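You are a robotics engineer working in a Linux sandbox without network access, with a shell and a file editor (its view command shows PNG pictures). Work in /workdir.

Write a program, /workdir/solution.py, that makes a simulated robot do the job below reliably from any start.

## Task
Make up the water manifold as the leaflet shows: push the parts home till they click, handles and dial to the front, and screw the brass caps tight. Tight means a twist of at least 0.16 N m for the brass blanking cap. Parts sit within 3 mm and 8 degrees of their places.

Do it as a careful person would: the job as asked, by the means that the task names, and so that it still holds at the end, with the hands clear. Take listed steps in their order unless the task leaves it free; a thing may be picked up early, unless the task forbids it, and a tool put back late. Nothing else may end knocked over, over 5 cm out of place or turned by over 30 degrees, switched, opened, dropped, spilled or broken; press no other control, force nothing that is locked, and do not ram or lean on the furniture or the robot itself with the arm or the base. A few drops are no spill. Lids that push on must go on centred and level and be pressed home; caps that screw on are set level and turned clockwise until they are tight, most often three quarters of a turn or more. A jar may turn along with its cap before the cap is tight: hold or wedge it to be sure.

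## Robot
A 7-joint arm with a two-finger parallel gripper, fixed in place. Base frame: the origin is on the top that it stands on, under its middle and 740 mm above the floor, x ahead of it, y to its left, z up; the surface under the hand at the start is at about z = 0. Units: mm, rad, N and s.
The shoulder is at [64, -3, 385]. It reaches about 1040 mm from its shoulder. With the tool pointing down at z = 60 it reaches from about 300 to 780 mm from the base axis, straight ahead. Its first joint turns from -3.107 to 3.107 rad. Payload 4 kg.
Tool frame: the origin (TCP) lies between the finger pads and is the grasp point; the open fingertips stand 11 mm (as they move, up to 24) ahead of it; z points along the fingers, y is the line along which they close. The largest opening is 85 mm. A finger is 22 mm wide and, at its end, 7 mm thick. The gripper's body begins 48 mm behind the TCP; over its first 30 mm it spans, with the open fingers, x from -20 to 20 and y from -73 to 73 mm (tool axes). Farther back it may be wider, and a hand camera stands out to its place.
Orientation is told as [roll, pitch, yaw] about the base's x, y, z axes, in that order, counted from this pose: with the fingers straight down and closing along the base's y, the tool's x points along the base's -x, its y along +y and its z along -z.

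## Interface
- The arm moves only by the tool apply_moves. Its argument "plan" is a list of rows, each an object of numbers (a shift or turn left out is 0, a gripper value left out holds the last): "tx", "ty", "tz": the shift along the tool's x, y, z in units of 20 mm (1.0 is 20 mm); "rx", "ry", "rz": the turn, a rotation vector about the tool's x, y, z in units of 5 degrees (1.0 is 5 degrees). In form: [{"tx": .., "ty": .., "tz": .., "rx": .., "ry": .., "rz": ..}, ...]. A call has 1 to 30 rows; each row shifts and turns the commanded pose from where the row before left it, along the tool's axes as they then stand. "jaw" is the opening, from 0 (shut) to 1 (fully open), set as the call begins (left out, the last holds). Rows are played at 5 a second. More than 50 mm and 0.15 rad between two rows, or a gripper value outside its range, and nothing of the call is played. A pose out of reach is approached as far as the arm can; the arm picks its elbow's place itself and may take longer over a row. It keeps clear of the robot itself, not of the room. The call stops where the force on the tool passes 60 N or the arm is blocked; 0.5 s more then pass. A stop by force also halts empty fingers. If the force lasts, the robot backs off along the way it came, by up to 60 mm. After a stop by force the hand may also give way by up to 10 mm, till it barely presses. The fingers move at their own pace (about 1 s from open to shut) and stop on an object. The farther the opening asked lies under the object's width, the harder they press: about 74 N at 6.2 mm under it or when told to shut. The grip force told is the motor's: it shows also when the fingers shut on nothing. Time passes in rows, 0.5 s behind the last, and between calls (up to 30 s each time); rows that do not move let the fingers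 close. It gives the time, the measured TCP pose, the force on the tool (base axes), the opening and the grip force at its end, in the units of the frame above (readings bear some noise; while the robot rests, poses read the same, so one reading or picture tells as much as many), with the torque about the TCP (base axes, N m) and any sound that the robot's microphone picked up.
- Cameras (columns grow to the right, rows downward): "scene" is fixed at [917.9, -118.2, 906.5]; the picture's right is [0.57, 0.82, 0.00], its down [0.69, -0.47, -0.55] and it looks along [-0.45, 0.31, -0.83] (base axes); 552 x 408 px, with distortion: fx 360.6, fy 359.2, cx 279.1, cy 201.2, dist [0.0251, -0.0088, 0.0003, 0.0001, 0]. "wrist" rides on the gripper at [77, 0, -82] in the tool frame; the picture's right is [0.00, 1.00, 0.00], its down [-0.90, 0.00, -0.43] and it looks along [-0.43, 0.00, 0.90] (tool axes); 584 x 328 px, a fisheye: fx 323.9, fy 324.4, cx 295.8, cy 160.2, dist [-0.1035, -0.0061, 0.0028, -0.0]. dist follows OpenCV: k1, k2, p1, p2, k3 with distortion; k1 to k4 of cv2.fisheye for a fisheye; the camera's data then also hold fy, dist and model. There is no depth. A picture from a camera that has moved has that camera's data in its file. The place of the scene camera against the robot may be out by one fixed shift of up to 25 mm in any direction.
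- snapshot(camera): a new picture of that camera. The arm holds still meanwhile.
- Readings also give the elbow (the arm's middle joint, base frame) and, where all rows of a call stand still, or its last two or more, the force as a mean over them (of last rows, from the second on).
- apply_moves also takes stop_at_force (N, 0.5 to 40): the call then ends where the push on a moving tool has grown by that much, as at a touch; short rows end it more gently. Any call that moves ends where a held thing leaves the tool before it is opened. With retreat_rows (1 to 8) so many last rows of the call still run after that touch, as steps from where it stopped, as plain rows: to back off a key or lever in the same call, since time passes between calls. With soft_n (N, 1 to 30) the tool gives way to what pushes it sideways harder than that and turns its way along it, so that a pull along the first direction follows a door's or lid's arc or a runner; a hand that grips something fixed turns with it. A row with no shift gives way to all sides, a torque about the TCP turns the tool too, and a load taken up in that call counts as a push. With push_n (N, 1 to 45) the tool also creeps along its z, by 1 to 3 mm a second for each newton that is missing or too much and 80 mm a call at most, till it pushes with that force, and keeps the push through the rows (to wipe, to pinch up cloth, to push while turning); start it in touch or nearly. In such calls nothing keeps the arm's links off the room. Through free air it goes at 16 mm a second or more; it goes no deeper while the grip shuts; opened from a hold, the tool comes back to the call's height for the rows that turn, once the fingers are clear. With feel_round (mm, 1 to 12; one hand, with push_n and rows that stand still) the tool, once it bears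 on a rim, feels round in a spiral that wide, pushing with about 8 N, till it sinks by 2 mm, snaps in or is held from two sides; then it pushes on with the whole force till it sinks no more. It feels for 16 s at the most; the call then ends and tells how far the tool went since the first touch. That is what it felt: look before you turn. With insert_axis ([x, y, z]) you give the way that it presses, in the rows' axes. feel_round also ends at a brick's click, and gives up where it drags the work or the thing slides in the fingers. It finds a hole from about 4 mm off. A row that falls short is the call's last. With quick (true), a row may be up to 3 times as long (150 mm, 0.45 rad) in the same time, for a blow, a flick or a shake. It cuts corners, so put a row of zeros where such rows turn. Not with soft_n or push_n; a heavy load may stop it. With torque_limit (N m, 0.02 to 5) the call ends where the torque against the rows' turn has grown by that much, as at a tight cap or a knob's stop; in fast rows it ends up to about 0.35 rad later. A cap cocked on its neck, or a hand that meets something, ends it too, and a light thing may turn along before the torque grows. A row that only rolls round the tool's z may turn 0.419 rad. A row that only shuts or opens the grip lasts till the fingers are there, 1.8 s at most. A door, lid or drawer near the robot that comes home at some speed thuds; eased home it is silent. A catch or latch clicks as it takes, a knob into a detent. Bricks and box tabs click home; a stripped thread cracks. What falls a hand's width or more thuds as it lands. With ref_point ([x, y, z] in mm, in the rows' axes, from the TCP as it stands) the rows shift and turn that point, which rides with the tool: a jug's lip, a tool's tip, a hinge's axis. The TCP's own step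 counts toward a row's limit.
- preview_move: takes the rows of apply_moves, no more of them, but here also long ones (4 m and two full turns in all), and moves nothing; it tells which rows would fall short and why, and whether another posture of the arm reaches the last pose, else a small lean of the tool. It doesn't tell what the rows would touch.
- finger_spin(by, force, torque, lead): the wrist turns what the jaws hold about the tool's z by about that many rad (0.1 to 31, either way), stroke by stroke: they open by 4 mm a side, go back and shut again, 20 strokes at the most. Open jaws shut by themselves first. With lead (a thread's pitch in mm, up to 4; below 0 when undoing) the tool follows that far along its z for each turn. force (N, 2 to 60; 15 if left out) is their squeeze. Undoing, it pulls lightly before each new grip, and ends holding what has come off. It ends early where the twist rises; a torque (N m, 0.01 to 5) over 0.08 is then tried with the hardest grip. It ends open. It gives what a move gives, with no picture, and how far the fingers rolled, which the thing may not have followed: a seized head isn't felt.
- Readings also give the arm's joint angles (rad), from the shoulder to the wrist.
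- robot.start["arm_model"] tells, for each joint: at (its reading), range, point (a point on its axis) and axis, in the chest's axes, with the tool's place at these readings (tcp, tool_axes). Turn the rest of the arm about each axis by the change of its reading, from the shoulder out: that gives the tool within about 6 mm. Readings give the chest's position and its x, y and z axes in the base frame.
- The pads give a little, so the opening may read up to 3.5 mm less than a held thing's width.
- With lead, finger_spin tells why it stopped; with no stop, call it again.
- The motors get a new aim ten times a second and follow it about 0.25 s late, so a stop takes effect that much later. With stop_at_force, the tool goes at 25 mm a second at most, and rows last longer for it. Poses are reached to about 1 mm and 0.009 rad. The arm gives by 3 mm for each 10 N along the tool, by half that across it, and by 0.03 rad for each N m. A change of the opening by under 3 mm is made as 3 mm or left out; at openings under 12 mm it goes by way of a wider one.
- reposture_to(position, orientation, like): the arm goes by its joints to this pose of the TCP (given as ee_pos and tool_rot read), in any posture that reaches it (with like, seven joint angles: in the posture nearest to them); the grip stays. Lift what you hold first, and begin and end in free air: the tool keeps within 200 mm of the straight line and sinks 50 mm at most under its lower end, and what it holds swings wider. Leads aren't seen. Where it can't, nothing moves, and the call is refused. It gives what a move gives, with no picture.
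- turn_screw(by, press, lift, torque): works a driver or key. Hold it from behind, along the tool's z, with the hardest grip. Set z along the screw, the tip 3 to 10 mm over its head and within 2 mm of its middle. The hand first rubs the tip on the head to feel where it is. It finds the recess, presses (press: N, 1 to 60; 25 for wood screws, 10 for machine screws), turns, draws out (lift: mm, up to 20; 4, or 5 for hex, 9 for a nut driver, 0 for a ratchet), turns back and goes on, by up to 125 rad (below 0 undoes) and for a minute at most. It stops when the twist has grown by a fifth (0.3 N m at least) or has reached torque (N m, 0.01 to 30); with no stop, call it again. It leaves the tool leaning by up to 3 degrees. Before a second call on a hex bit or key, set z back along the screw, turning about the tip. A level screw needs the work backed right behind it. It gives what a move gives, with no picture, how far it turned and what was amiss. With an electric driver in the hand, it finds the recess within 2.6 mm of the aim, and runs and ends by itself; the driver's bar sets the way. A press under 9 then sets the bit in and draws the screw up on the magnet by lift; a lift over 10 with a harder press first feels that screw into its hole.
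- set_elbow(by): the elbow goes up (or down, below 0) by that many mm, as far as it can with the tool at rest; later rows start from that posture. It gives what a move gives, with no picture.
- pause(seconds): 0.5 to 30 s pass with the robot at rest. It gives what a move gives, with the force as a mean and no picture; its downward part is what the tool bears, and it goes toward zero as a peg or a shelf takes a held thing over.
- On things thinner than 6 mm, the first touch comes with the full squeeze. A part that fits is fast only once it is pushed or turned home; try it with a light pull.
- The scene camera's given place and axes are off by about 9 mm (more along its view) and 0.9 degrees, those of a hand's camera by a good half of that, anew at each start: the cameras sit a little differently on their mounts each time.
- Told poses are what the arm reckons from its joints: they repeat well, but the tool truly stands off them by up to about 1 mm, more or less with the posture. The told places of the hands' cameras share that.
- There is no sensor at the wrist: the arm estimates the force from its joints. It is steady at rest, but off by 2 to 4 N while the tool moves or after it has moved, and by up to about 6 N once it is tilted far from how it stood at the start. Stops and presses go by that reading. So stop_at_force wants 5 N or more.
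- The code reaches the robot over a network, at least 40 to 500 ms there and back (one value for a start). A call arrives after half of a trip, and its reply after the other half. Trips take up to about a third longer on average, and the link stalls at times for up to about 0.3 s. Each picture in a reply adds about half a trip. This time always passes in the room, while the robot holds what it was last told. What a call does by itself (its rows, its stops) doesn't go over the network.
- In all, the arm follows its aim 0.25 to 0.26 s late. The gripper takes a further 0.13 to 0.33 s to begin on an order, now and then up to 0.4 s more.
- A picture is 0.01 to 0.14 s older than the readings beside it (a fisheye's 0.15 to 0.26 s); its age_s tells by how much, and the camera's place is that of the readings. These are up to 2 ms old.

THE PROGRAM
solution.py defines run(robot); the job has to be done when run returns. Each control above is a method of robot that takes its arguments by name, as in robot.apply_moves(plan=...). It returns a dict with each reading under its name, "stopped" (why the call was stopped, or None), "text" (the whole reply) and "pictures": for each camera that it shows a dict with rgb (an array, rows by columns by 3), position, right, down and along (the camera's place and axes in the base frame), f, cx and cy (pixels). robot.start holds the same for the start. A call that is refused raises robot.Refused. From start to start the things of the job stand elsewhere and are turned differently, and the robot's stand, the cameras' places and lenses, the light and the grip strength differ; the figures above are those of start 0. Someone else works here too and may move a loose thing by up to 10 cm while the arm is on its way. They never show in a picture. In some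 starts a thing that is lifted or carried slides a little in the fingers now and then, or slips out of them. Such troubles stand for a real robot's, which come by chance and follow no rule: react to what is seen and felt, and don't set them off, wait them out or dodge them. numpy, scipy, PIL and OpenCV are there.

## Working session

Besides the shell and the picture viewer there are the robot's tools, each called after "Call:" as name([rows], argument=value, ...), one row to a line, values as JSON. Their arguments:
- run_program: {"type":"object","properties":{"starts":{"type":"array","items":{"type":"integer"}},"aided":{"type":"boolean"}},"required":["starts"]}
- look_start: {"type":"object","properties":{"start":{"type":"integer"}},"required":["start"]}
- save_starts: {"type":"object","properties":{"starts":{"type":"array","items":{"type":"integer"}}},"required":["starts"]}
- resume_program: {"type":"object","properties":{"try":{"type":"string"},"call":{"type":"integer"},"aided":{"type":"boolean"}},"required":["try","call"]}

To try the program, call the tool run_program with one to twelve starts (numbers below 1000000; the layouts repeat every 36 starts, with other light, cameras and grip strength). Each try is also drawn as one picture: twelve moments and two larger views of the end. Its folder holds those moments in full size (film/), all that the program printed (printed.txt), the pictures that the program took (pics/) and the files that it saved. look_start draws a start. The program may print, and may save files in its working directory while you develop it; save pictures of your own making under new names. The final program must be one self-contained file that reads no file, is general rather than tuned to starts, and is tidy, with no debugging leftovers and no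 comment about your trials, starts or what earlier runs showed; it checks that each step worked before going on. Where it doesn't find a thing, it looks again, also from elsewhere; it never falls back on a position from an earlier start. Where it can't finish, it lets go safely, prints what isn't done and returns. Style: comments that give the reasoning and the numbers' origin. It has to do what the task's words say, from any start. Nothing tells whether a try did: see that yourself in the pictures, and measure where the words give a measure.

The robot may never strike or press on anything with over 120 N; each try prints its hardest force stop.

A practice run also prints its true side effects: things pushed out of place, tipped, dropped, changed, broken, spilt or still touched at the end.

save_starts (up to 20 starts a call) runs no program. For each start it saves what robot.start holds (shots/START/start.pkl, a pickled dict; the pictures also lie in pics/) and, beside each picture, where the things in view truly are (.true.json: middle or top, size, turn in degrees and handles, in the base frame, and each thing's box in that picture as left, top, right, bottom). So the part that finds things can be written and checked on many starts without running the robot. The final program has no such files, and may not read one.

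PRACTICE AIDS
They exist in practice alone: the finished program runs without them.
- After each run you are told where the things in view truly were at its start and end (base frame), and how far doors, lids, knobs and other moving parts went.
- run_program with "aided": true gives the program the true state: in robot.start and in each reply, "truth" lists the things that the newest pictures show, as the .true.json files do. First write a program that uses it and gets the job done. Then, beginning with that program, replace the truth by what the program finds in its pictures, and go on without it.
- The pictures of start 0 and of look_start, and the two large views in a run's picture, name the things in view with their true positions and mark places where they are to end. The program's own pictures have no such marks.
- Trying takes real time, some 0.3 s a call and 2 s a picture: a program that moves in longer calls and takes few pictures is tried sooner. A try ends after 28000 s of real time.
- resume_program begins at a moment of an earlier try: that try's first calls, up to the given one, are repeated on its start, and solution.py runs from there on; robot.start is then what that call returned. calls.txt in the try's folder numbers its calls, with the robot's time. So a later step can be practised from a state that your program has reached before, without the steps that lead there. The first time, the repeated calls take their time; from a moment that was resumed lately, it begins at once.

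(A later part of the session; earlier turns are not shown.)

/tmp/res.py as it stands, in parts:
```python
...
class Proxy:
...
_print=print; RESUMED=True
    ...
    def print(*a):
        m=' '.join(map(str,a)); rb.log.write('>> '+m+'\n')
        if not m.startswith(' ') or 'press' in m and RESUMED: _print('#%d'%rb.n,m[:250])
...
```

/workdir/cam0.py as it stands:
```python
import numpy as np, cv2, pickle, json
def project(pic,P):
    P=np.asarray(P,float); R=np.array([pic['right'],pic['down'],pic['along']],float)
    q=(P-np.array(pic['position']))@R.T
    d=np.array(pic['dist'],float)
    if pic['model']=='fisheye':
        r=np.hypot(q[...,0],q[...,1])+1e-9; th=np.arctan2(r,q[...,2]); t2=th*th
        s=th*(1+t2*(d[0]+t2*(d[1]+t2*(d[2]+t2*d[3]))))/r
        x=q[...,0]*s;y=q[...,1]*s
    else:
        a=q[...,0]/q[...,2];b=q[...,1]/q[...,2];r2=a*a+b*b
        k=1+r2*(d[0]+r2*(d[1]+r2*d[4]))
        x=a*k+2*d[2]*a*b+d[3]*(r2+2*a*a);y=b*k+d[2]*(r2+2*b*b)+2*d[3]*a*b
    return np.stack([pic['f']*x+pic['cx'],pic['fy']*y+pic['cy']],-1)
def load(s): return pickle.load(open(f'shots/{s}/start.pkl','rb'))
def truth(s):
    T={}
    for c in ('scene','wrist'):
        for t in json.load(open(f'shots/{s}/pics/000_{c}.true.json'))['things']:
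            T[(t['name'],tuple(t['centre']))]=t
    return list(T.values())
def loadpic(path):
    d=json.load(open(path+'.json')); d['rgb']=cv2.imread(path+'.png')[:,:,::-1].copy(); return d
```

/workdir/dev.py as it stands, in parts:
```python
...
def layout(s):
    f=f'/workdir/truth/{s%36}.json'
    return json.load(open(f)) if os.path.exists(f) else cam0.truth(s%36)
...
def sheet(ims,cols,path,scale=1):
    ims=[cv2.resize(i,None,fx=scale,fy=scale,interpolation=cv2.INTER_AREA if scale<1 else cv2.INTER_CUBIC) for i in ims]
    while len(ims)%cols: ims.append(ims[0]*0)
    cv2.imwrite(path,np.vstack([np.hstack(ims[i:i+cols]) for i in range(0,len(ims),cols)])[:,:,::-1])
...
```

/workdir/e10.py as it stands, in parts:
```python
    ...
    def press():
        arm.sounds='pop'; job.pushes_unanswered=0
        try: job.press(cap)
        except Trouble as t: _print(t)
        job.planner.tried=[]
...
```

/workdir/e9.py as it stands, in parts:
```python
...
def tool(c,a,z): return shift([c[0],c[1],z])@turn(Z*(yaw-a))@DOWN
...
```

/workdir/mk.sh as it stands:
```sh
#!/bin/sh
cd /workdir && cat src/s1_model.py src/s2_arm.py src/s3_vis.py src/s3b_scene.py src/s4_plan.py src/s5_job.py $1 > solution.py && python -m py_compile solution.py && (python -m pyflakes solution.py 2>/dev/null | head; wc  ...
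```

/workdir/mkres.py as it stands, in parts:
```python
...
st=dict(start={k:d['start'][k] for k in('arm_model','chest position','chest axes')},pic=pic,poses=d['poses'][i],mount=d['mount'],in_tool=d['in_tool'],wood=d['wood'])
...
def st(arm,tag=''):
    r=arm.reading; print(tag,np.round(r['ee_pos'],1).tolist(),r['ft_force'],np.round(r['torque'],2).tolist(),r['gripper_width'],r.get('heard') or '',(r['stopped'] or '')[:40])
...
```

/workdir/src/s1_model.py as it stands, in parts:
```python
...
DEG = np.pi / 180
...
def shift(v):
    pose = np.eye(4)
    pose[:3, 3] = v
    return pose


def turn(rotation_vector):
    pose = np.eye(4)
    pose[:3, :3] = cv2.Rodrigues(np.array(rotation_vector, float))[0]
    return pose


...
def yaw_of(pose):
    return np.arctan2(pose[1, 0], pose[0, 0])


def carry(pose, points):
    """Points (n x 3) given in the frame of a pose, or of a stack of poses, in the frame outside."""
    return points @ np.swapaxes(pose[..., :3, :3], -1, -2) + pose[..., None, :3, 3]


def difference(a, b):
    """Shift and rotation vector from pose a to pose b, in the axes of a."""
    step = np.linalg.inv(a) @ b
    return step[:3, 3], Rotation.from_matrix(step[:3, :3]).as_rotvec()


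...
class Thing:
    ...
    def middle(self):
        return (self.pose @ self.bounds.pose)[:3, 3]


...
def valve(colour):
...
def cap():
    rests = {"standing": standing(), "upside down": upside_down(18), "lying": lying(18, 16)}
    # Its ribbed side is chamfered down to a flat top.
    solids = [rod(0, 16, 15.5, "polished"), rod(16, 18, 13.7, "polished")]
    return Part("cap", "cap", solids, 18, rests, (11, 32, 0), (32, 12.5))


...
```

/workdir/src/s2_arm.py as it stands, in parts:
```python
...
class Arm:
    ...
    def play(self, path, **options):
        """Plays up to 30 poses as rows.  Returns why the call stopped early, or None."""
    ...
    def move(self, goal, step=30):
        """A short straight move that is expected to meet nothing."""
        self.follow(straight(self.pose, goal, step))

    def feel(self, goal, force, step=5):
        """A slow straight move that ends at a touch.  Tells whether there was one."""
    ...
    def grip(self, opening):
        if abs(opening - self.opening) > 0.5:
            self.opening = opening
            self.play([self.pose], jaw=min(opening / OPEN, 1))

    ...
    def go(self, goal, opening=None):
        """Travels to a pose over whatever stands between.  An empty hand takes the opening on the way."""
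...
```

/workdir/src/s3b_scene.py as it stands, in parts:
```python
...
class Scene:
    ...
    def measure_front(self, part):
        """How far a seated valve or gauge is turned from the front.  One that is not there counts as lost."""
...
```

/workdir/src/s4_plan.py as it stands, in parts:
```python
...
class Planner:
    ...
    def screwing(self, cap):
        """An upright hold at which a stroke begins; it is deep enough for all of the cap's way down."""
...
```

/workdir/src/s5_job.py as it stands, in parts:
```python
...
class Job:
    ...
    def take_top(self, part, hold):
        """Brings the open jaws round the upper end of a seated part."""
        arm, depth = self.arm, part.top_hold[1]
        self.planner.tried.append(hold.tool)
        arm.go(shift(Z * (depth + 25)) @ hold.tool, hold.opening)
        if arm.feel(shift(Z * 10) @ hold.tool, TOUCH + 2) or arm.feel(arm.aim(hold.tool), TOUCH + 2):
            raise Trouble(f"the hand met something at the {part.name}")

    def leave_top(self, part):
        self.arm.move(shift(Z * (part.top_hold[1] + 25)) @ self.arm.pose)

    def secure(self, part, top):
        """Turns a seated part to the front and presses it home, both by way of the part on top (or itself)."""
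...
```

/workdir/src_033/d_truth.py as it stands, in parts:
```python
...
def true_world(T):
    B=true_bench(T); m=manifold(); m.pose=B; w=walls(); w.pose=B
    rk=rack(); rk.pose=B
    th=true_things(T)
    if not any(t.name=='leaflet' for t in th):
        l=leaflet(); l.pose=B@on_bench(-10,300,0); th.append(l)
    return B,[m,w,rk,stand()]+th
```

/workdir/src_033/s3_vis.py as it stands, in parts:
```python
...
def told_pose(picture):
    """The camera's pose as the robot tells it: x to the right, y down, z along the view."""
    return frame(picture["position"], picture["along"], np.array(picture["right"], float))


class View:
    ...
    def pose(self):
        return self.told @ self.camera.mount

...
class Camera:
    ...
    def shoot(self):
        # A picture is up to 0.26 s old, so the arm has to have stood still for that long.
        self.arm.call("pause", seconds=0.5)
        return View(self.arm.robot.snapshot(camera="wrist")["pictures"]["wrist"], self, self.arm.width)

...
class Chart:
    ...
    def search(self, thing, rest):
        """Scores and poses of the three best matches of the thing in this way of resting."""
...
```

Call:
resume_program(try="045_start54", call=501)

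```text
start 54: the program ran to its end; ended at 1084 s after 44 calls; force stops 0; side effects: none; picture: runs/052_start54/film.png
truly, at the start (base frame, mm): long copper pipe middle [80.0, 298.0, 54.0], turned 0.0 degrees; short copper pipe middle [224.0, 298.0, 39.0], turned 0.0 degrees; long copper pipe middle [128.0, 298.0, 54.0], turned 0.0 degrees; short copper pipe middle [176.0, 298.0, 39.0], turned 0.0 degrees; blue service valve middle [520.0, -16.0, 14.0], turned 118.0 degrees; red service valve middle [640.0, 121.0, 14.0], turned 116.0 degrees; green service valve middle [581.0, 323.0, 14.0], turned 126.0 degrees; brass blanking cap middle [630.0, 200.0, 9.0], turned -51.0 degrees; brass blanking cap middle [751.0, 206.0, 9.0], turned -34.0 degrees; brass blanking cap middle [836.0, 183.0, 9.0], turned -21.0 degrees; straight coupler middle [271.0, 356.0, 13.0], turned 88.0 degrees; test gauge middle [226.0, 74.0, 12.0], turned -4.0 degrees; manifold leaflet middle [440.0, 521.0, 133.0], turned 4.0 degrees
truly, at the end (base frame, mm): long copper pipe middle [453.0, 213.0, 97.0], turned -42.0 degrees; short copper pipe middle [519.0, 213.0, 82.0], turned -43.0 degrees; long copper pipe middle [321.0, 213.0, 97.0], turned -44.0 degrees; blue service valve middle [321.0, 206.0, 154.0], turned -1.0 degrees; red service valve middle [387.0, 206.0, 123.0], turned -3.0 degrees; green service valve middle [453.0, 206.0, 153.0], turned 0.0 degrees; brass blanking cap middle [387.0, 213.0, 154.0], turned 153.0 degrees; brass blanking cap middle [321.0, 213.0, 191.0], turned -93.0 degrees; brass blanking cap middle [836.0, 183.0, 9.0], turned -21.0 degrees; straight coupler middle [519.0, 213.0, 117.0], turned -79.0 degrees; test gauge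 middle [226.0, 74.0, 12.0], turned -4.0 degrees; manifold leaflet middle [440.0, 521.0, 133.0], turned 4.0 degrees
#514   press cap: lean 0 0.4/[1, -1, 7] 0.3/[0, -1, 12] 0.1/[-1, -2, 20] -0.9/[-1, -1, 23] -0.9/[-2, 0, 30] -0.9/[-2, 0, 37] -0.9/[-2, 0, 42] -1.0/[-2, 0, 49] -1.0/[0, -1, 53] [ 0.5 -0.1] pop
the cap has not clicked
#519 round [321.0, 207.9, 177.8] [-0.5, 1.0, 0.0] [-0.09, -0.03, 0.11] 62.4  
#520 light [320.9, 207.5, 177.9] [-1.0, -1.2, 0.0] [-0.14, 0.13, 0.08] 42.3  
#521 pause [320.9, 207.6, 177.9] [-1.1, -1.6, 0.0] [-0.17, 0.13, 0.08] 42.3  
#522 hard [320.8, 206.0, 177.3] [-1.4, -4.0, 0.1] [-0.66, 0.18, -0.05] 41.7  
#523 p [320.8, 206.0, 177.2] [-2.1, -4.4, 5.6] [-0.65, 0.18, -0.03] 41.7  
#524 p [320.8, 206.0, 177.2] [-2.8, -5.1, 10.7] [-0.69, 0.23, -0.02] 41.7  
#525 p [320.8, 205.9, 177.2] [-3.9, -6.0, 18.4] [-0.74, 0.29, -0.01] 41.7  
#526 p [320.8, 205.9, 177.2] [-4.7, -6.6, 23.3] [-0.8, 0.28, -0.03] 41.7  
#527 p [320.9, 205.8, 177.1] [-5.9, -7.5, 30.9] [-0.91, 0.3, 0.0] 41.1  
#528 p [320.8, 205.9, 177.0] [-5.2, -9.2, 35.8] [-0.94, 0.31, -0.01] 41.1  
#529 back [320.4, 205.7, 177.0] [1.0, -3.5, -0.4] [-0.63, 0.04, -0.08] 41.1  
#530 open [320.5, 205.8, 177.0] [-0.2, 1.0, -0.7] [0.0, 0.16, 0.09] 61.5  
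pull [(1, 1.5), (0, 3.0), (-1, 4.8), (-1, 5.8), (-1, 7.6)] 
#544 DONE t=1084 cpu=1 pics=0
```

```bash
cd /workdir; python - <<'E'
s=open('/workdir/e10.py').read()
s=s[:s.index("    press()\n")]+'''    hold=job.planner.screwing(cap); hold.tool=hold.tool@turn(Z*2); job.take_top(cap,hold); arm.grip(0); st(arm,'grip')
    arm.play([arm.pose]*3,push_n=12); st(arm,'push')
    arm.play([arm.pose@turn(-Z*0.15*k) for k in range(1,21)],push_n=12); st(arm,'turned')
    arm.pose=arm.measured; arm.play([arm.pose]*2); st(arm,'rest')
    arm.grip(42); arm.pose=arm.measured; job.leave_top(cap); job.scene.measure_front(v); _print('valve',difference(v.seat,v.pose)[1][2]/DEG)
    hold=job.planner.screwing(cap); job.take_top(cap,hold); arm.grip(0); arm.feel(shift(Z*45)@arm.pose,25); st(arm,'lifted'); job.camera.shoot()
'''
open('/workdir/e10.py','w').write(s)
E
python mkres.py 045_start54 501 e10.py | tail -c 100
```

```text
ocess(args=['/workdir/mk.sh', '/tmp/res.py'], returncode=0, stdout='1954 solution.py\n', stderr='')
```

Call:
resume_program(try="045_start54", call=501)

```text
start 54: the program ran to its end; ended at 1076 s after 27 calls; force stops 0; side effects: wm cap1 is still touched; picture: runs/053_start54/film.png
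truly, at the start (base frame, mm): long copper pipe middle [80.0, 298.0, 54.0], turned 0.0 degrees; short copper pipe middle [224.0, 298.0, 39.0], turned 0.0 degrees; long copper pipe middle [128.0, 298.0, 54.0], turned 0.0 degrees; short copper pipe middle [176.0, 298.0, 39.0], turned 0.0 degrees; blue service valve middle [520.0, -16.0, 14.0], turned 118.0 degrees; red service valve middle [640.0, 121.0, 14.0], turned 116.0 degrees; green service valve middle [581.0, 323.0, 14.0], turned 126.0 degrees; brass blanking cap middle [630.0, 200.0, 9.0], turned -51.0 degrees; brass blanking cap middle [751.0, 206.0, 9.0], turned -34.0 degrees; brass blanking cap middle [836.0, 183.0, 9.0], turned -21.0 degrees; straight coupler middle [271.0, 356.0, 13.0], turned 88.0 degrees; test gauge middle [226.0, 74.0, 12.0], turned -4.0 degrees; manifold leaflet middle [440.0, 521.0, 133.0], turned 4.0 degrees
truly, at the end (base frame, mm): long copper pipe middle [453.0, 213.0, 97.0], turned -42.0 degrees; short copper pipe middle [519.0, 213.0, 82.0], turned -43.0 degrees; long copper pipe middle [321.0, 213.0, 97.0], turned -44.0 degrees; blue service valve middle [326.0, 210.0, 154.0], turned 57.0 degrees; red service valve middle [387.0, 206.0, 123.0], turned -3.0 degrees; green service valve middle [453.0, 206.0, 153.0], turned 0.0 degrees; brass blanking cap middle [387.0, 213.0, 154.0], turned 153.0 degrees; brass blanking cap middle [321.0, 214.0, 237.0], turned 81.0 degrees; brass blanking cap middle [836.0, 183.0, 9.0], turned -21.0 degrees; straight coupler middle [519.0, 213.0, 117.0], turned -79.0 degrees; test gauge middle [226.0, 74.0, 12.0], turned -4.0 degrees; manifold leaflet middle [440.0, 521.0, 133.0], turned 4.0 degrees
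#506 grip [321.0, 213.3, 202.5] [-0.3, 0.0, 0.9] [-0.02, 0.14, 0.14] 31.5  
#507 push [321.3, 213.5, 202.4] [-1.9, -1.6, 13.1] [-0.08, 0.25, 0.14] 31.5  
#508 turned [321.6, 213.8, 202.6] [-2.0, -0.3, 13.9] [-0.17, 0.06, -0.16] 31.5  
#509 rest [321.6, 213.8, 202.6] [-1.7, -0.2, 13.6] [-0.19, 0.04, -0.14] 31.5  
valve 58.79141715089592
#525 lifted [321.0, 213.6, 244.8] [-1.6, 0.6, -0.9] [-0.1, -0.1, -0.11] 31.2  
#527 DONE t=1076 cpu=3 pics=3
```

```bash
cd /workdir; cat >> e10.py <<'E'
    arm.move(shift(Z*30)@arm.pose); cap.pose=None; cap.seated=False; arm.load=np.zeros((1,3))
    g=arm.pose.copy(); g[:3,3]=[600,100,30]; arm.go(shift(Z*30)@g); arm.feel(shift(-Z*15)@g,7); arm.grip(50); arm.move(shift(Z*100)@g); arm.load=None; cap.pose=shift([600,100,0])
    arm.sounds=''
    try: job.secure(v,v)
    except Trouble as t: _print(t)
E
python mkres.py 045_start54 501 e10.py | tail -c 100
```

```text
ocess(args=['/workdir/mk.sh', '/tmp/res.py'], returncode=0, stdout='1959 solution.py\n', stderr='')
```

Call:
resume_program(try="045_start54", call=501)

```text
start 54: the program ran to its end; ended at 1131 s after 61 calls; force stops 0; side effects: none; picture: runs/054_start54/film.png
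truly, at the start (base frame, mm): long copper pipe middle [80.0, 298.0, 54.0], turned 0.0 degrees; short copper pipe middle [224.0, 298.0, 39.0], turned 0.0 degrees; long copper pipe middle [128.0, 298.0, 54.0], turned 0.0 degrees; short copper pipe middle [176.0, 298.0, 39.0], turned 0.0 degrees; blue service valve middle [520.0, -16.0, 14.0], turned 118.0 degrees; red service valve middle [640.0, 121.0, 14.0], turned 116.0 degrees; green service valve middle [581.0, 323.0, 14.0], turned 126.0 degrees; brass blanking cap middle [630.0, 200.0, 9.0], turned -51.0 degrees; brass blanking cap middle [751.0, 206.0, 9.0], turned -34.0 degrees; brass blanking cap middle [836.0, 183.0, 9.0], turned -21.0 degrees; straight coupler middle [271.0, 356.0, 13.0], turned 88.0 degrees; test gauge middle [226.0, 74.0, 12.0], turned -4.0 degrees; manifold leaflet middle [440.0, 521.0, 133.0], turned 4.0 degrees
truly, at the end (base frame, mm): long copper pipe middle [453.0, 213.0, 97.0], turned -42.0 degrees; long copper pipe middle [321.0, 213.0, 97.0], turned -44.0 degrees; blue service valve middle [321.0, 206.0, 153.0], turned -1.0 degrees; red service valve middle [387.0, 206.0, 123.0], turned -3.0 degrees; green service valve middle [453.0, 206.0, 153.0], turned 0.0 degrees; brass blanking cap middle [387.0, 213.0, 154.0], turned 153.0 degrees; brass blanking cap middle [600.0, 100.0, 9.0], turned 76.0 degrees; brass blanking cap middle [836.0, 183.0, 9.0], turned -21.0 degrees; straight coupler middle [519.0, 213.0, 117.0], turned -79.0 degrees; test gauge middle [226.0, 74.0, 12.0], turned -4.0 degrees; manifold leaflet middle [440.0, 521.0, 133.0], turned 4.0 degrees
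#506 grip [321.5, 213.6, 203.2] [-0.3, 0.3, 1.3] [-0.07, 0.07, 0.21] 31.5  
#507 push [321.8, 213.8, 203.0] [-2.1, -1.3, 13.5] [-0.13, 0.22, 0.19] 31.5  
#508 turned [321.8, 213.8, 203.2] [-2.1, 0.5, 14.2] [-0.25, -0.05, -0.07] 31.5  
#509 rest [321.9, 213.9, 203.2] [-2.0, 0.3, 14.1] [-0.25, -0.08, -0.06] 31.5  
valve 61.20858284910407
#525 lifted [322.0, 213.7, 245.0] [-1.4, 0.4, -1.3] [-0.05, -0.17, -0.31] 31.2  
#556   press blue valve: lean 0 1.6/[0, 1, 7] 1.5/[-1, 0, 12] 1.3/[-2, 0, 19] 0.3/[-2, -2, 24] [-0.  -0.3] snap
#561 DONE t=1131 cpu=7 pics=6
```

```bash
cd /workdir
cat > t.py <<'E'
import re,numpy as np,glob,ast
for f in sorted(glob.glob('runs/045_*/log.txt')):
    L=[l for l in open(f,errors='ignore') if l.startswith('#') and ' p=' in l or 'insert cap' in l]
    out=[];cur=None
    for i,l in enumerate(L):
        if 'insert cap' in l: cur=[]; out.append(cur); continue
        if cur is None or 'reposture' not in l: continue
        g=lambda l,k: np.array(ast.literal_eval(re.search(k+r'=(\[[^\]]*\])',l).group(1)))
        w=float(re.search(r' w=([\d.]+)',l).group(1))
        if w<35 and i+1<len(L):
            cur.append(np.linalg.norm((g(l,' F')-g(L[i+1],' F'))[:2]))
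    for c in out: print(f[9:16],' '.join('%.1f'%x for x in c[:16]))
E
python t.py
```

```text
start36 0.3 0.3 0.3 0.1 0.1 0.4 0.1 0.1 0.7 0.4 0.5 0.2 0.4 0.3
start36 0.2 0.1 0.1 0.5 0.4 0.4 0.1 0.6 0.0 0.1 0.0 0.4 0.4 0.1
start36 0.1 0.5 0.8 0.2 0.2 0.3 0.4 0.0 0.1 0.3 0.3 0.0 0.1 0.2
start39 0.7 0.2 0.1 0.0 0.2 1.3 0.1 0.2 0.1 0.4 0.4 0.0 0.4 0.1
start39 0.7 0.1 0.0 0.9 0.0 0.1 0.0 1.3 0.1 0.9 0.1 0.1 0.1 0.1
start39 0.3 1.8 0.3 0.7 0.2 0.4 0.1 1.1 0.1 0.1 0.1 1.9 0.1 0.2
start40 0.5 0.4 0.2 0.1 0.2 0.0 0.2 0.2 0.2 0.7 0.2 0.1 0.2 0.7
start40 0.2 0.1 0.1 0.2 0.2 0.2 0.3 0.2 0.3 0.5 0.2 0.3 0.2 0.1
start40 0.4 0.1 0.2 1.7 0.6 0.1 0.2 3.1 0.0 0.4 2.7 1.3 0.4 1.6
start42 0.1 0.4 0.1 0.4 0.2 0.1 0.2 0.2 0.1 0.4 0.2 0.3 0.1 0.1
start42 0.4 0.1 0.2 0.2 0.3 0.1 0.3 0.1 0.2 0.1 0.2 0.1 0.1 0.1
start42 3.1 0.2 0.1 0.0 0.3 0.1 0.0 0.1 0.4 0.3 0.3 0.2 0.2 0.3
start45 2.7 0.1 3.0 2.2 1.2 0.2 0.1 0.2 0.1 0.2 0.2 0.2 0.4 0.4
start45 0.3 0.2 0.2 0.2 0.5 0.1 0.2 0.1 0.3 0.2 0.4 0.2 0.4 0.4
start45 0.5 0.5 0.2 0.2 0.3 0.4 0.3 0.6 0.0 0.2 0.4 0.4 0.3 0.0
start46 1.2 0.1 0.5 0.2 0.5 0.3 0.1 0.2 0.5 0.2 1.3 0.2 0.3 0.3
start53 2.1 2.5 2.9 2.2 3.2 2.8 3.5 4.0 3.7 3.1 2.5 2.1 2.3 0.3
start53 3.3 0.3 0.3 0.4 0.2 0.9 0.4 0.1 0.3 0.1 0.2 0.2 0.3 0.1
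start53 0.2 0.1 0.2 0.1 0.6 0.2 0.6 0.2 0.0 0.0 0.1 0.9 0.4 0.4
start54 0.1 0.9 0.4 0.1 0.9 2.8 3.5 0.2 0.4 2.8 3.3 0.2 0.3 0.4
start54 0.2 3.3 3.1 2.6 2.4 2.8 2.1 2.0 0.3 2.6 0.6 2.1 0.1 0.2
```

```bash
cd /workdir; cat > t.py <<'E'
import re,numpy as np,glob,ast
for f in sorted(glob.glob('runs/045_*/log.txt')):
    L=[l.rstrip() for l in open(f,errors='ignore') if l.startswith('#') and ' q=' in l]
    q=np.array([ast.literal_eval(re.search(r' q=(\[[^\]]*\])',l).group(1)) for l in L])
    bad=(q[:,5]<0)|(np.abs(q[:,4])>2)
    print(f[9:16],len(q),'bad',bad.sum(),'min',q.min(0),'max',q.max(0))
    on=[i for i in range(1,len(q)) if bad[i] and not bad[i-1]]
    if f[14:16] in('49','50','53'):
      for i in on[:2]:
        for l in L[i-2:i+3]: print('    ',re.sub(r" F=\[[^\]]*\]","",l)[:150])
        print()
E
python t.py; python -c "
import cam0,numpy as np
m=cam0.load(0)['arm_model']; np.set_printoptions(precision=3,suppress=True)
for k in m: print(k,np.array(m[k]))"
```

```text
start36 631 bad 12 min [-0.7 -0.  -0.9  0.7 -1.5 -0.8 -2.2] max [1.8 1.4 1.  2.5 0.8 2.  2.5]
start38 349 bad 16 min [-1.2 -0.3 -0.7  0.6 -1.4 -0.7 -2.5] max [1.9 1.5 0.9 2.4 1.2 1.8 3. ]
start39 690 bad 29 min [-0.4 -0.3 -1.1  0.7 -1.6 -0.9 -3.1] max [1.8 1.4 0.8 2.4 2.1 2.  2.9]
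start40 790 bad 566 min [-0.9 -0.1 -1.   0.7 -1.7 -2.1 -3.1] max [1.8 1.6 2.1 2.5 3.  1.6 2.6]
start42 650 bad 0 min [-1.7  0.  -0.7  0.5 -1.9 -0.  -2.9] max [1.5 1.6 1.1 2.4 1.4 1.9 3.1]
start45 644 bad 23 min [-2.5 -0.3 -0.9  0.8 -1.7 -0.8 -3.1] max [0.9 1.6 1.  2.4 1.5 1.8 2.8]
start46 422 bad 6 min [-2.  -0.3 -1.   0.9 -1.2 -0.5 -2.7] max [1.4 1.3 1.2 2.4 1.2 1.7 2.7]
start47 304 bad 0 min [-2.  -0.4 -1.3  0.7 -0.8  0.1 -2.7] max [1.6 1.3 1.2 2.5 1.3 1.6 2.2]
start49 180 bad 45 min [-0.8 -0.1 -0.6  1.  -0.6 -1.9 -3.1] max [1.6 1.4 1.  2.4 3.1 1.6 1.6]
     #150 315.2 apply_moves17  p=[420.1, -9.2, 126.9] w=85.1 q=[-0.8, 0.8, -0.6, 2.3, 0.2, -0.0, 1.1]
     #151 316.6 pause {'seconds': 0.5} p=[420.3, -9.2, 127.0] w=85.1 q=[-0.8, 0.8, -0.6, 2.3, 0.2, 0.0, 1.1]
     #153 324.9 set_elbow {'by': 400} p=[436.9, -23.4, 124.5] w=85.1 q=[-0.7, 0.7, -0.4, 2.3, 1.1, -0.2, 0.2]  OUT OF REACH
     #154 326.6 apply_moves1 {'jaw': 0.7176470588235294} p=[420.6, -10.1, 127.0] w=61.1 q=[-0.6, 0.7, -0.3, 2.3, 1.6, -0.3, -0.3]
     #155 330.2 apply_moves12  p=[486.8, -26.3, 80.6] w=61.1 q=[0.1, 1.2, 0.7, 1.3, 2.3, -1.6, -2.8]

start50 162 bad 37 min [-1.5 -0.3 -0.8  1.4 -0.5 -1.6 -3.1] max [1.5 1.2 0.9 2.5 3.1 1.6 2.8]
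     #139 305.8 pause {'seconds': 0.5} p=[462.7, -329.1, 127.3] w=85.3 q=[-1.1, 0.8, -0.4, 2.0, -0.4, 0.1, 1.2]
     #141 310.2 apply_moves1 {'jaw': 0.7176470588235294} p=[462.7, -329.1, 127.3] w=61.2 q=[-1.1, 0.8, -0.4, 2.0, -0.4, 0.1, 1.2]
     #142 311.8 apply_moves4  p=[440.3, -323.4, 102.3] w=61.2 q=[-1.5, 1.0, -0.8, 2.2, -0.3, -0.4, 1.3]
     #143 315.3 set_elbow {'by': 400} p=[439.8, -323.0, 101.4] w=61.2 q=[-1.2, 0.9, -0.3, 2.2, 0.6, -0.4, 0.2]  OUT OF REACH
     #144 316.7 apply_moves3  p=[421.9, -316.9, 88.2] w=61.2 q=[-1.2, 1.0, -0.2, 2.3, 0.6, -0.8, 0.3]

     #150 329.1 apply_moves7 {'stop_at_force': 25} p=[484.1, -333.4, 55.8] w=41.5 q=[-1.1, 1.1, -0.2, 2.1, 0.5, -0.7, 0.3]
     #151 331.1 apply_moves4  p=[469.6, -228.6, 109.2] w=41.5 q=[-1.2, 0.9, -0.6, 2.1, 0.6, -0.0, -0.1]
     #152 334.6 set_elbow {'by': 400} p=[475.3, -238.9, 108.6] w=41.5 q=[-1.1, 0.8, -0.4, 2.1, 1.3, -0.2, -0.8]  OUT OF REACH
     #153 336.8 apply_moves4  p=[436.2, -155.0, 189.8] w=41.5 q=[-0.5, 0.6, 0.3, 2.0, 2.3, -0.8, -2.2]
     #154 337.9 set_elbow {'by': 400} p=[436.5, -154.2, 189.0] w=41.5 q=[-0.5, 0.6, 0.3, 2.0, 2.3, -0.8, -2.2]  OUT OF REACH

start53 630 bad 61 min [-0.8  0.  -1.   0.6 -3.1 -1.2 -3.1] max [1.5 1.7 1.  2.5 0.8 1.7 2.8]
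     #272 532.6 apply_moves8  p=[482.4, 129.9, 267.8] w=85.1 q=[0.2, 0.3, 0.1, 2.1, -0.7, 0.5, 1.4]
     #273 533.7 pause {'seconds': 0.5} p=[482.4, 130.2, 267.5] w=85.1 q=[0.2, 0.3, 0.1, 2.1, -0.7, 0.5, 1.4]
     #275 538.8 apply_moves11  p=[210.9, 388.9, 164.0] w=85.1 q=[0.5, 0.7, -0.6, 2.3, -1.0, -0.1, 1.7]
     #276 542.7 set_elbow {'by': 400} p=[211.2, 388.6, 163.9] w=85.1 q=[0.7, 0.6, -0.4, 2.3, 0.4, -0.1, 0.3]  OUT OF REACH
     #277 544.3 apply_moves4  p=[78.0, 407.3, 126.7] w=85.1 q=[1.1, 0.7, -0.3, 2.4, 0.3, -0.3, 0.3]

     #633 1497.5 apply_moves7 {'stop_at_force': 25} p=[177.1, 368.8, 55.2] w=50.0 q=[1.5, 1.2, 0.7, 1.5, -0.7, 1.3, 0.3]
     #634 1499.1 set_elbow {'by': 400} p=[177.1, 369.1, 55.2] w=50.0 q=[1.3, 1.1, 0.3, 1.5, -0.4, 1.1, 0.0]  OUT OF REACH
     #635 1504.2 apply_moves21  p=[555.7, 161.9, 239.4] w=50.0 q=[0.9, 0.7, 0.4, 2.4, -0.4, -0.9, -0.3]
     #636 1505.4 apply_moves3 {'stop_at_force': 7} p=[556.3, 162.4, 230.8] w=50.0 q=[0.9, 0.8, 0.4, 2.4, -0.4, -0.9, -0.3]
     #637 1506.6 apply_moves3 {'stop_at_force': 7} p=[556.5, 162.4, 223.7] w=50.0 q=[0.9, 0.8, 0.4, 2.4, -0.4, -0.9, -0.3]

start54 608 bad 64 min [-0.7 -0.1 -1.7  0.9 -1.3 -1.8 -3.1] max [1.6 1.3 0.8 2.4 2.9 1.8 3.1]
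at [ 0.922  0.31  -0.102  1.791  0.035  1.042  2.104]
range [[-3.054  3.054]
 [-2.199  2.199]
 [-3.054  3.054]
 [ 0.035  2.531]
 [-3.054  3.054]
 [-2.042  2.042]
 [-3.054  3.054]]
point [[  60.     0.  -128.3]
 [  64.3   -3.2    0. ]
 [ 108.2   44.1  200.4]
 [ 141.6   98.6  400.9]
 [ 227.8  256.9  295.9]
 [ 274.2  335.7  242.5]
 [ 274.   335.8   75.1]]
axis [[ 0.     0.     1.   ]
 [-0.797  0.604  0.   ]
 [-0.184 -0.243 -0.952]
 [-0.851  0.524  0.031]
 [-0.44  -0.743  0.504]
 [-0.861  0.509  0.   ]
 [ 0.    -0.     1.   ]]
slides [False False False False False False False]
tcp [273.9 335.8 -67. ]
tool_axes [[-1.     0.001  0.   ]
 [ 0.001  1.     0.   ]
 [-0.     0.    -1.   ]]
```

```bash
cd /workdir; grep -a -B3 -A3 'blocked' runs/045_start38/log.txt | head -12 | cut -c1-330; ls runs/045_start38/film | tail -4; python - <<'E'
import json
t=json.load(open('/workdir/truth/2.json'))
print([ (x['name'],x.get('middle'),x.get('turn')) for x in (t if isinstance(t,list) else t['things'])][-3:]) if 0 else None
from dev import *
B,W=true_world(layout(2)); print(B[:3,3],yaw_of(B)/DEG,[ (t.name,t.middle.round()) for t in W if t.name in('leaflet','rack')])
E
```

```text
#374 750.9 apply_moves17  p=[336.3, -145.1, 122.1] F=[1.3, 1.0, 0.4] w=85.3 q=[-1.1, 0.7, -0.3, 2.3, -0.8, 0.4, 2.6]  
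#375 752.0 pause {'seconds': 0.5} p=[336.7, -145.0, 122.2] F=[1.8, 1.4, 0.5] w=85.3 q=[-1.1, 0.7, -0.3, 2.3, -0.8, 0.4, 2.6]  
#376 snapshot 39 inspect/logged
#377 754.6 apply_moves7  p=[327.3, -148.9, 113.5] F=[1.5, 1.3, 0.0] w=85.3 q=[-1.2, 0.8, -0.2, 2.3, -1.0, 0.5, 2.6]  stopped in row 5: the arm was blocked (upper arm on something outside); the commanded pose is now the measured one
>> trouble: stopped in row 5: the arm was blocked (upper arm on something outside); the commanded pose is now the measured one
#378 755.7 apply_moves2  p=[327.2, -148.8, 163.4] F=[1.0, 0.7, -0.2] w=85.3 q=[-1.2, 0.6, -0.1, 2.3, -0.9, 0.6, 2.5]  
#379 756.6 set_elbow {'by': 400} p=[327.2, -148.9, 163.4] F=[0.9, 0.7, -0.2] w=85.3 q=[-1.2, 0.6, -0.1, 2.3, -0.9, 0.6, 2.5]  OUT OF REACH
#380 758.0 apply_moves3  p=[336.8, -145.6, 122.8] F=[-0.1, 0.9, 0.0] w=85.3 q=[-1.1, 0.7, -0.2, 2.3, -0.9, 0.4, 2.6]  
#381 759.0 pause {'seconds': 0.5} p=[336.7, -145.8, 123.0] F=[0.4, 0.7, 0.2] w=85.3 q=[-1.1, 0.7, -0.2, 2.3, -0.9, 0.4, 2.6]  
#382 snapshot 40 inspect/logged
#383 761.7 apply_moves7  p=[326.6, -152.6, 114.2] F=[0.4, 0.0, 0.2] w=85.3 q=[-1.2, 0.8, -0.2, 2.3, -1.1, 0.5, 2.7]  stopped in row 5: the arm was blocked (upper arm on something outside); the commanded pose is now the measured one
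>> trouble: stopped in row 5: the arm was blocked (upper arm on something outside); the commanded pose is now the measured one
08_429s.png
09_530s.png
10_727s.png
11_771s.png
[213.  280.5   0. ] -90.0 [('rack', array([298., 572.,  14.])), ('leaflet', array([533., 357., 132.]))]
```

View /workdir/runs/045_start38/film.png

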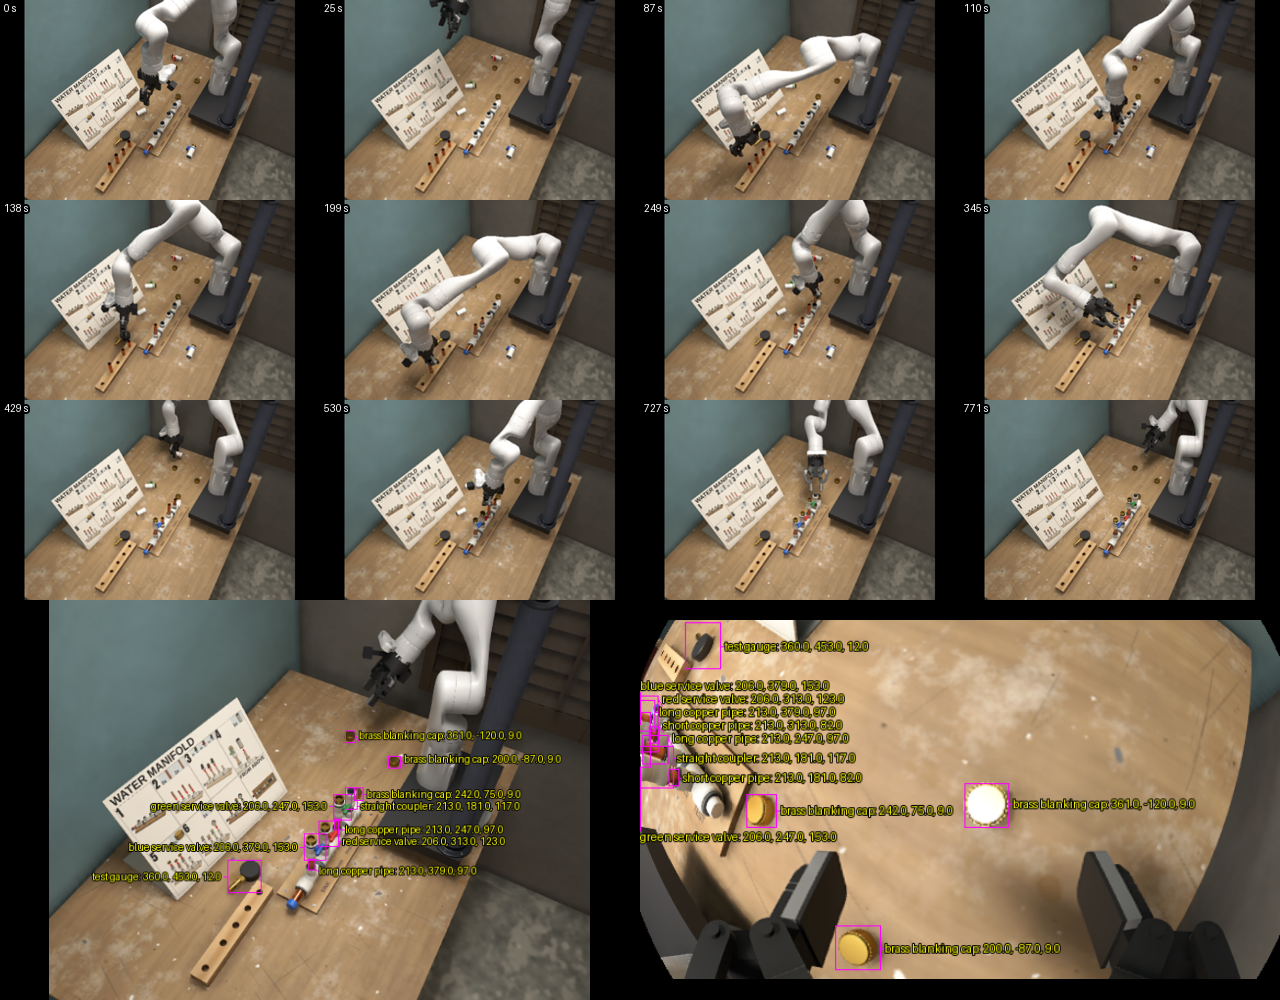

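```bash
cd /workdir; export OMP_NUM_THREADS=1 OPENBLAS_NUM_THREADS=1; cat > t.py <<'E'
from dev import *
# which scene pictures show the far end best
ims=[]
for l in range(36):
    st=cam0.load(l); p=st['pictures']['scene']; B,W=true_world(layout(l))
    e=carry(np.linalg.inv(B),np.array([p['position']]))[0]; a=B[:3,:3].T@np.array(p['along']); r=carry(np.linalg.inv(B),np.zeros((1,3)))[0]
    print(l,'cam',e.round(),a.round(2),'robot',r.round(),round(-yaw_of(B)/DEG))
E
python t.py
```

```text
0 cam [ 498. -331.  906.] [-0.45  0.31 -0.83] robot [-420. -213.    0.] 0
1 cam [-563. -370.  914.] [ 0.53  0.36 -0.77] robot [ 281. -213.    0.] 135
2 cam [-544. -248.  813.] [ 0.59  0.32 -0.74] robot [ 280. -213.    0.] 90
3 cam [-749. -757.  863.] [ 0.61  0.55 -0.57] robot [430. 237.   0.] -180
4 cam [  17. -311. 1123.] [ 0.03  0.2  -0.98] robot [-420. -213.    0.] 0
5 cam [ 124. -265. 1110.] [-0.03  0.25 -0.97] robot [-320. -213.    0.] 90
6 cam [ 198. -491.  551.] [ 0.06  0.7  -0.72] robot [-420. -213.    0.] 45
7 cam [ 429. -458.  849.] [-0.42  0.44 -0.79] robot [-420. -213.    0.] 0
8 cam [-398. -535.  703.] [ 0.47  0.59 -0.66] robot [-420. -213.    0.] 45
9 cam [ 476. -483.  850.] [-0.41  0.53 -0.74] robot [-320. -213.    0.] 90
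10 cam [-447. -351.  907.] [ 0.48  0.35 -0.81] robot [ 281. -213.    0.] 135
11 cam [ 250. -336.  993.] [-0.15  0.34 -0.93] robot [-420. -213.    0.] 0
12 cam [ 496. -363.  897.] [-0.44  0.32 -0.84] robot [-420. -163.    0.] 0
13 cam [ 349. -303. 1032.] [-0.24  0.31 -0.92] robot [-420. -213.    0.] 0
14 cam [-570. -444.  768.] [ 0.61  0.49 -0.62] robot [-319. -213.    0.] 45
15 cam [ 463. -877.  876.] [-0.37  0.7  -0.61] robot [-470. -163.    0.] 0
16 cam [-483. -611.  639.] [ 0.6   0.59 -0.54] robot [-470. -213.    0.] 45
17 cam [  62. -260. 1093.] [-0.07  0.26 -0.96] robot [-470. -163.    0.] 0
18 cam [  65. -317. 1029.] [-0.01  0.3  -0.95] robot [-420. -213.    0.] 0
19 cam [ 181. -388.  709.] [-0.24  0.6  -0.76] robot [-319. -213.    0.] 45
20 cam [-1035.  -576.  1368.] [ 0.63  0.33 -0.7 ] robot [ 380. -113.    0.] -180
21 cam [-256. -503.  882.] [ 0.32  0.55 -0.77] robot [ 281. -213.    0.] 135
22 cam [-1290. -1179.   773.] [ 0.71  0.62 -0.34] robot [-320. -213.    0.] 90
23 cam [ 305. -425. 1392.] [-0.2   0.26 -0.94] robot [-420. -213.    0.] 45
24 cam [-101. -276. 1132.] [ 0.16  0.26 -0.95] robot [-420. -213.    0.] 0
25 cam [-480. -434.  753.] [ 0.55  0.47 -0.69] robot [ 281. -213.    0.] 135
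26 cam [-1350.  -652.   662.] [ 0.86  0.4  -0.32] robot [-320. -213.    0.] 90
27 cam [-700. -161.  618.] [ 0.8   0.21 -0.57] robot [ 180. -213.    0.] 90
28 cam [ -57. -346. 1142.] [ 0.14  0.29 -0.95] robot [-420. -213.    0.] 45
29 cam [-751. -994. 1259.] [ 0.43  0.64 -0.63] robot [ 381. -213.    0.] 135
30 cam [-583. -529. 1089.] [ 0.51  0.45 -0.74] robot [-319. -213.    0.] 45
31 cam [-631. -350.  673.] [ 0.72  0.39 -0.58] robot [ 381. -213.    0.] 135
32 cam [ 404. -478.  920.] [-0.36  0.44 -0.82] robot [-320. -213.    0.] 90
33 cam [-1573.  -676.   499.] [ 0.88  0.43 -0.22] robot [-320. -213.    0.] 90
34 cam [ 425. -491.  954.] [-0.31  0.47 -0.83] robot [-320. -213.    0.] 90
35 cam [-745. -622.  882.] [ 0.6   0.56 -0.57] robot [ 381. -213.    0.] 135
```

View /workdir/runs/045_start38/film/11_771s.png

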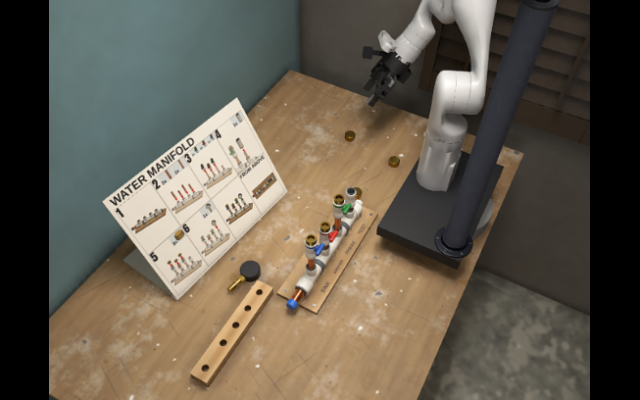

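```bash
cd /workdir; cat > t.py <<'E'
from dev import *
ims=[]
for l in (33,26,22,29):
    st=cam0.load(l); p=st['pictures']['scene']; B,W=true_world(layout(l))
    T=np.linalg.inv(told_pose(p))@B; K=np.array([[p['f'],0,p['cx']],[0,p.get('fy',p['f']),p['cy']],[0,0,1]])
    im=cv2.resize(np.ascontiguousarray(p['rgb']),None,fx=1.4,fy=1.4); im=(255*(im/255)**0.6).astype(np.uint8)
    def pr(P): return cv2.projectPoints(carry(T,np.array(P,float)),np.zeros(3),np.zeros(3),K,np.array(p.get('dist',[0]*5),float))[0][:,0]*1.4
    for x,c in ((590,(255,0,0)),(690,(0,255,0))):
        for z in (0,300,600):
            cv2.polylines(im,[pr([(x,y,z) for y in range(-400,460,20)]).astype(np.int32)],False,c,1)
        cv2.polylines(im,[pr([(x,455,z) for z in range(0,700,50)]).astype(np.int32)],False,c,1)
    ims.append(cv2.resize(im,(773,571)))
sheet(ims,2,'v/a.png')
E
python t.py
```

```text
(no output)
```

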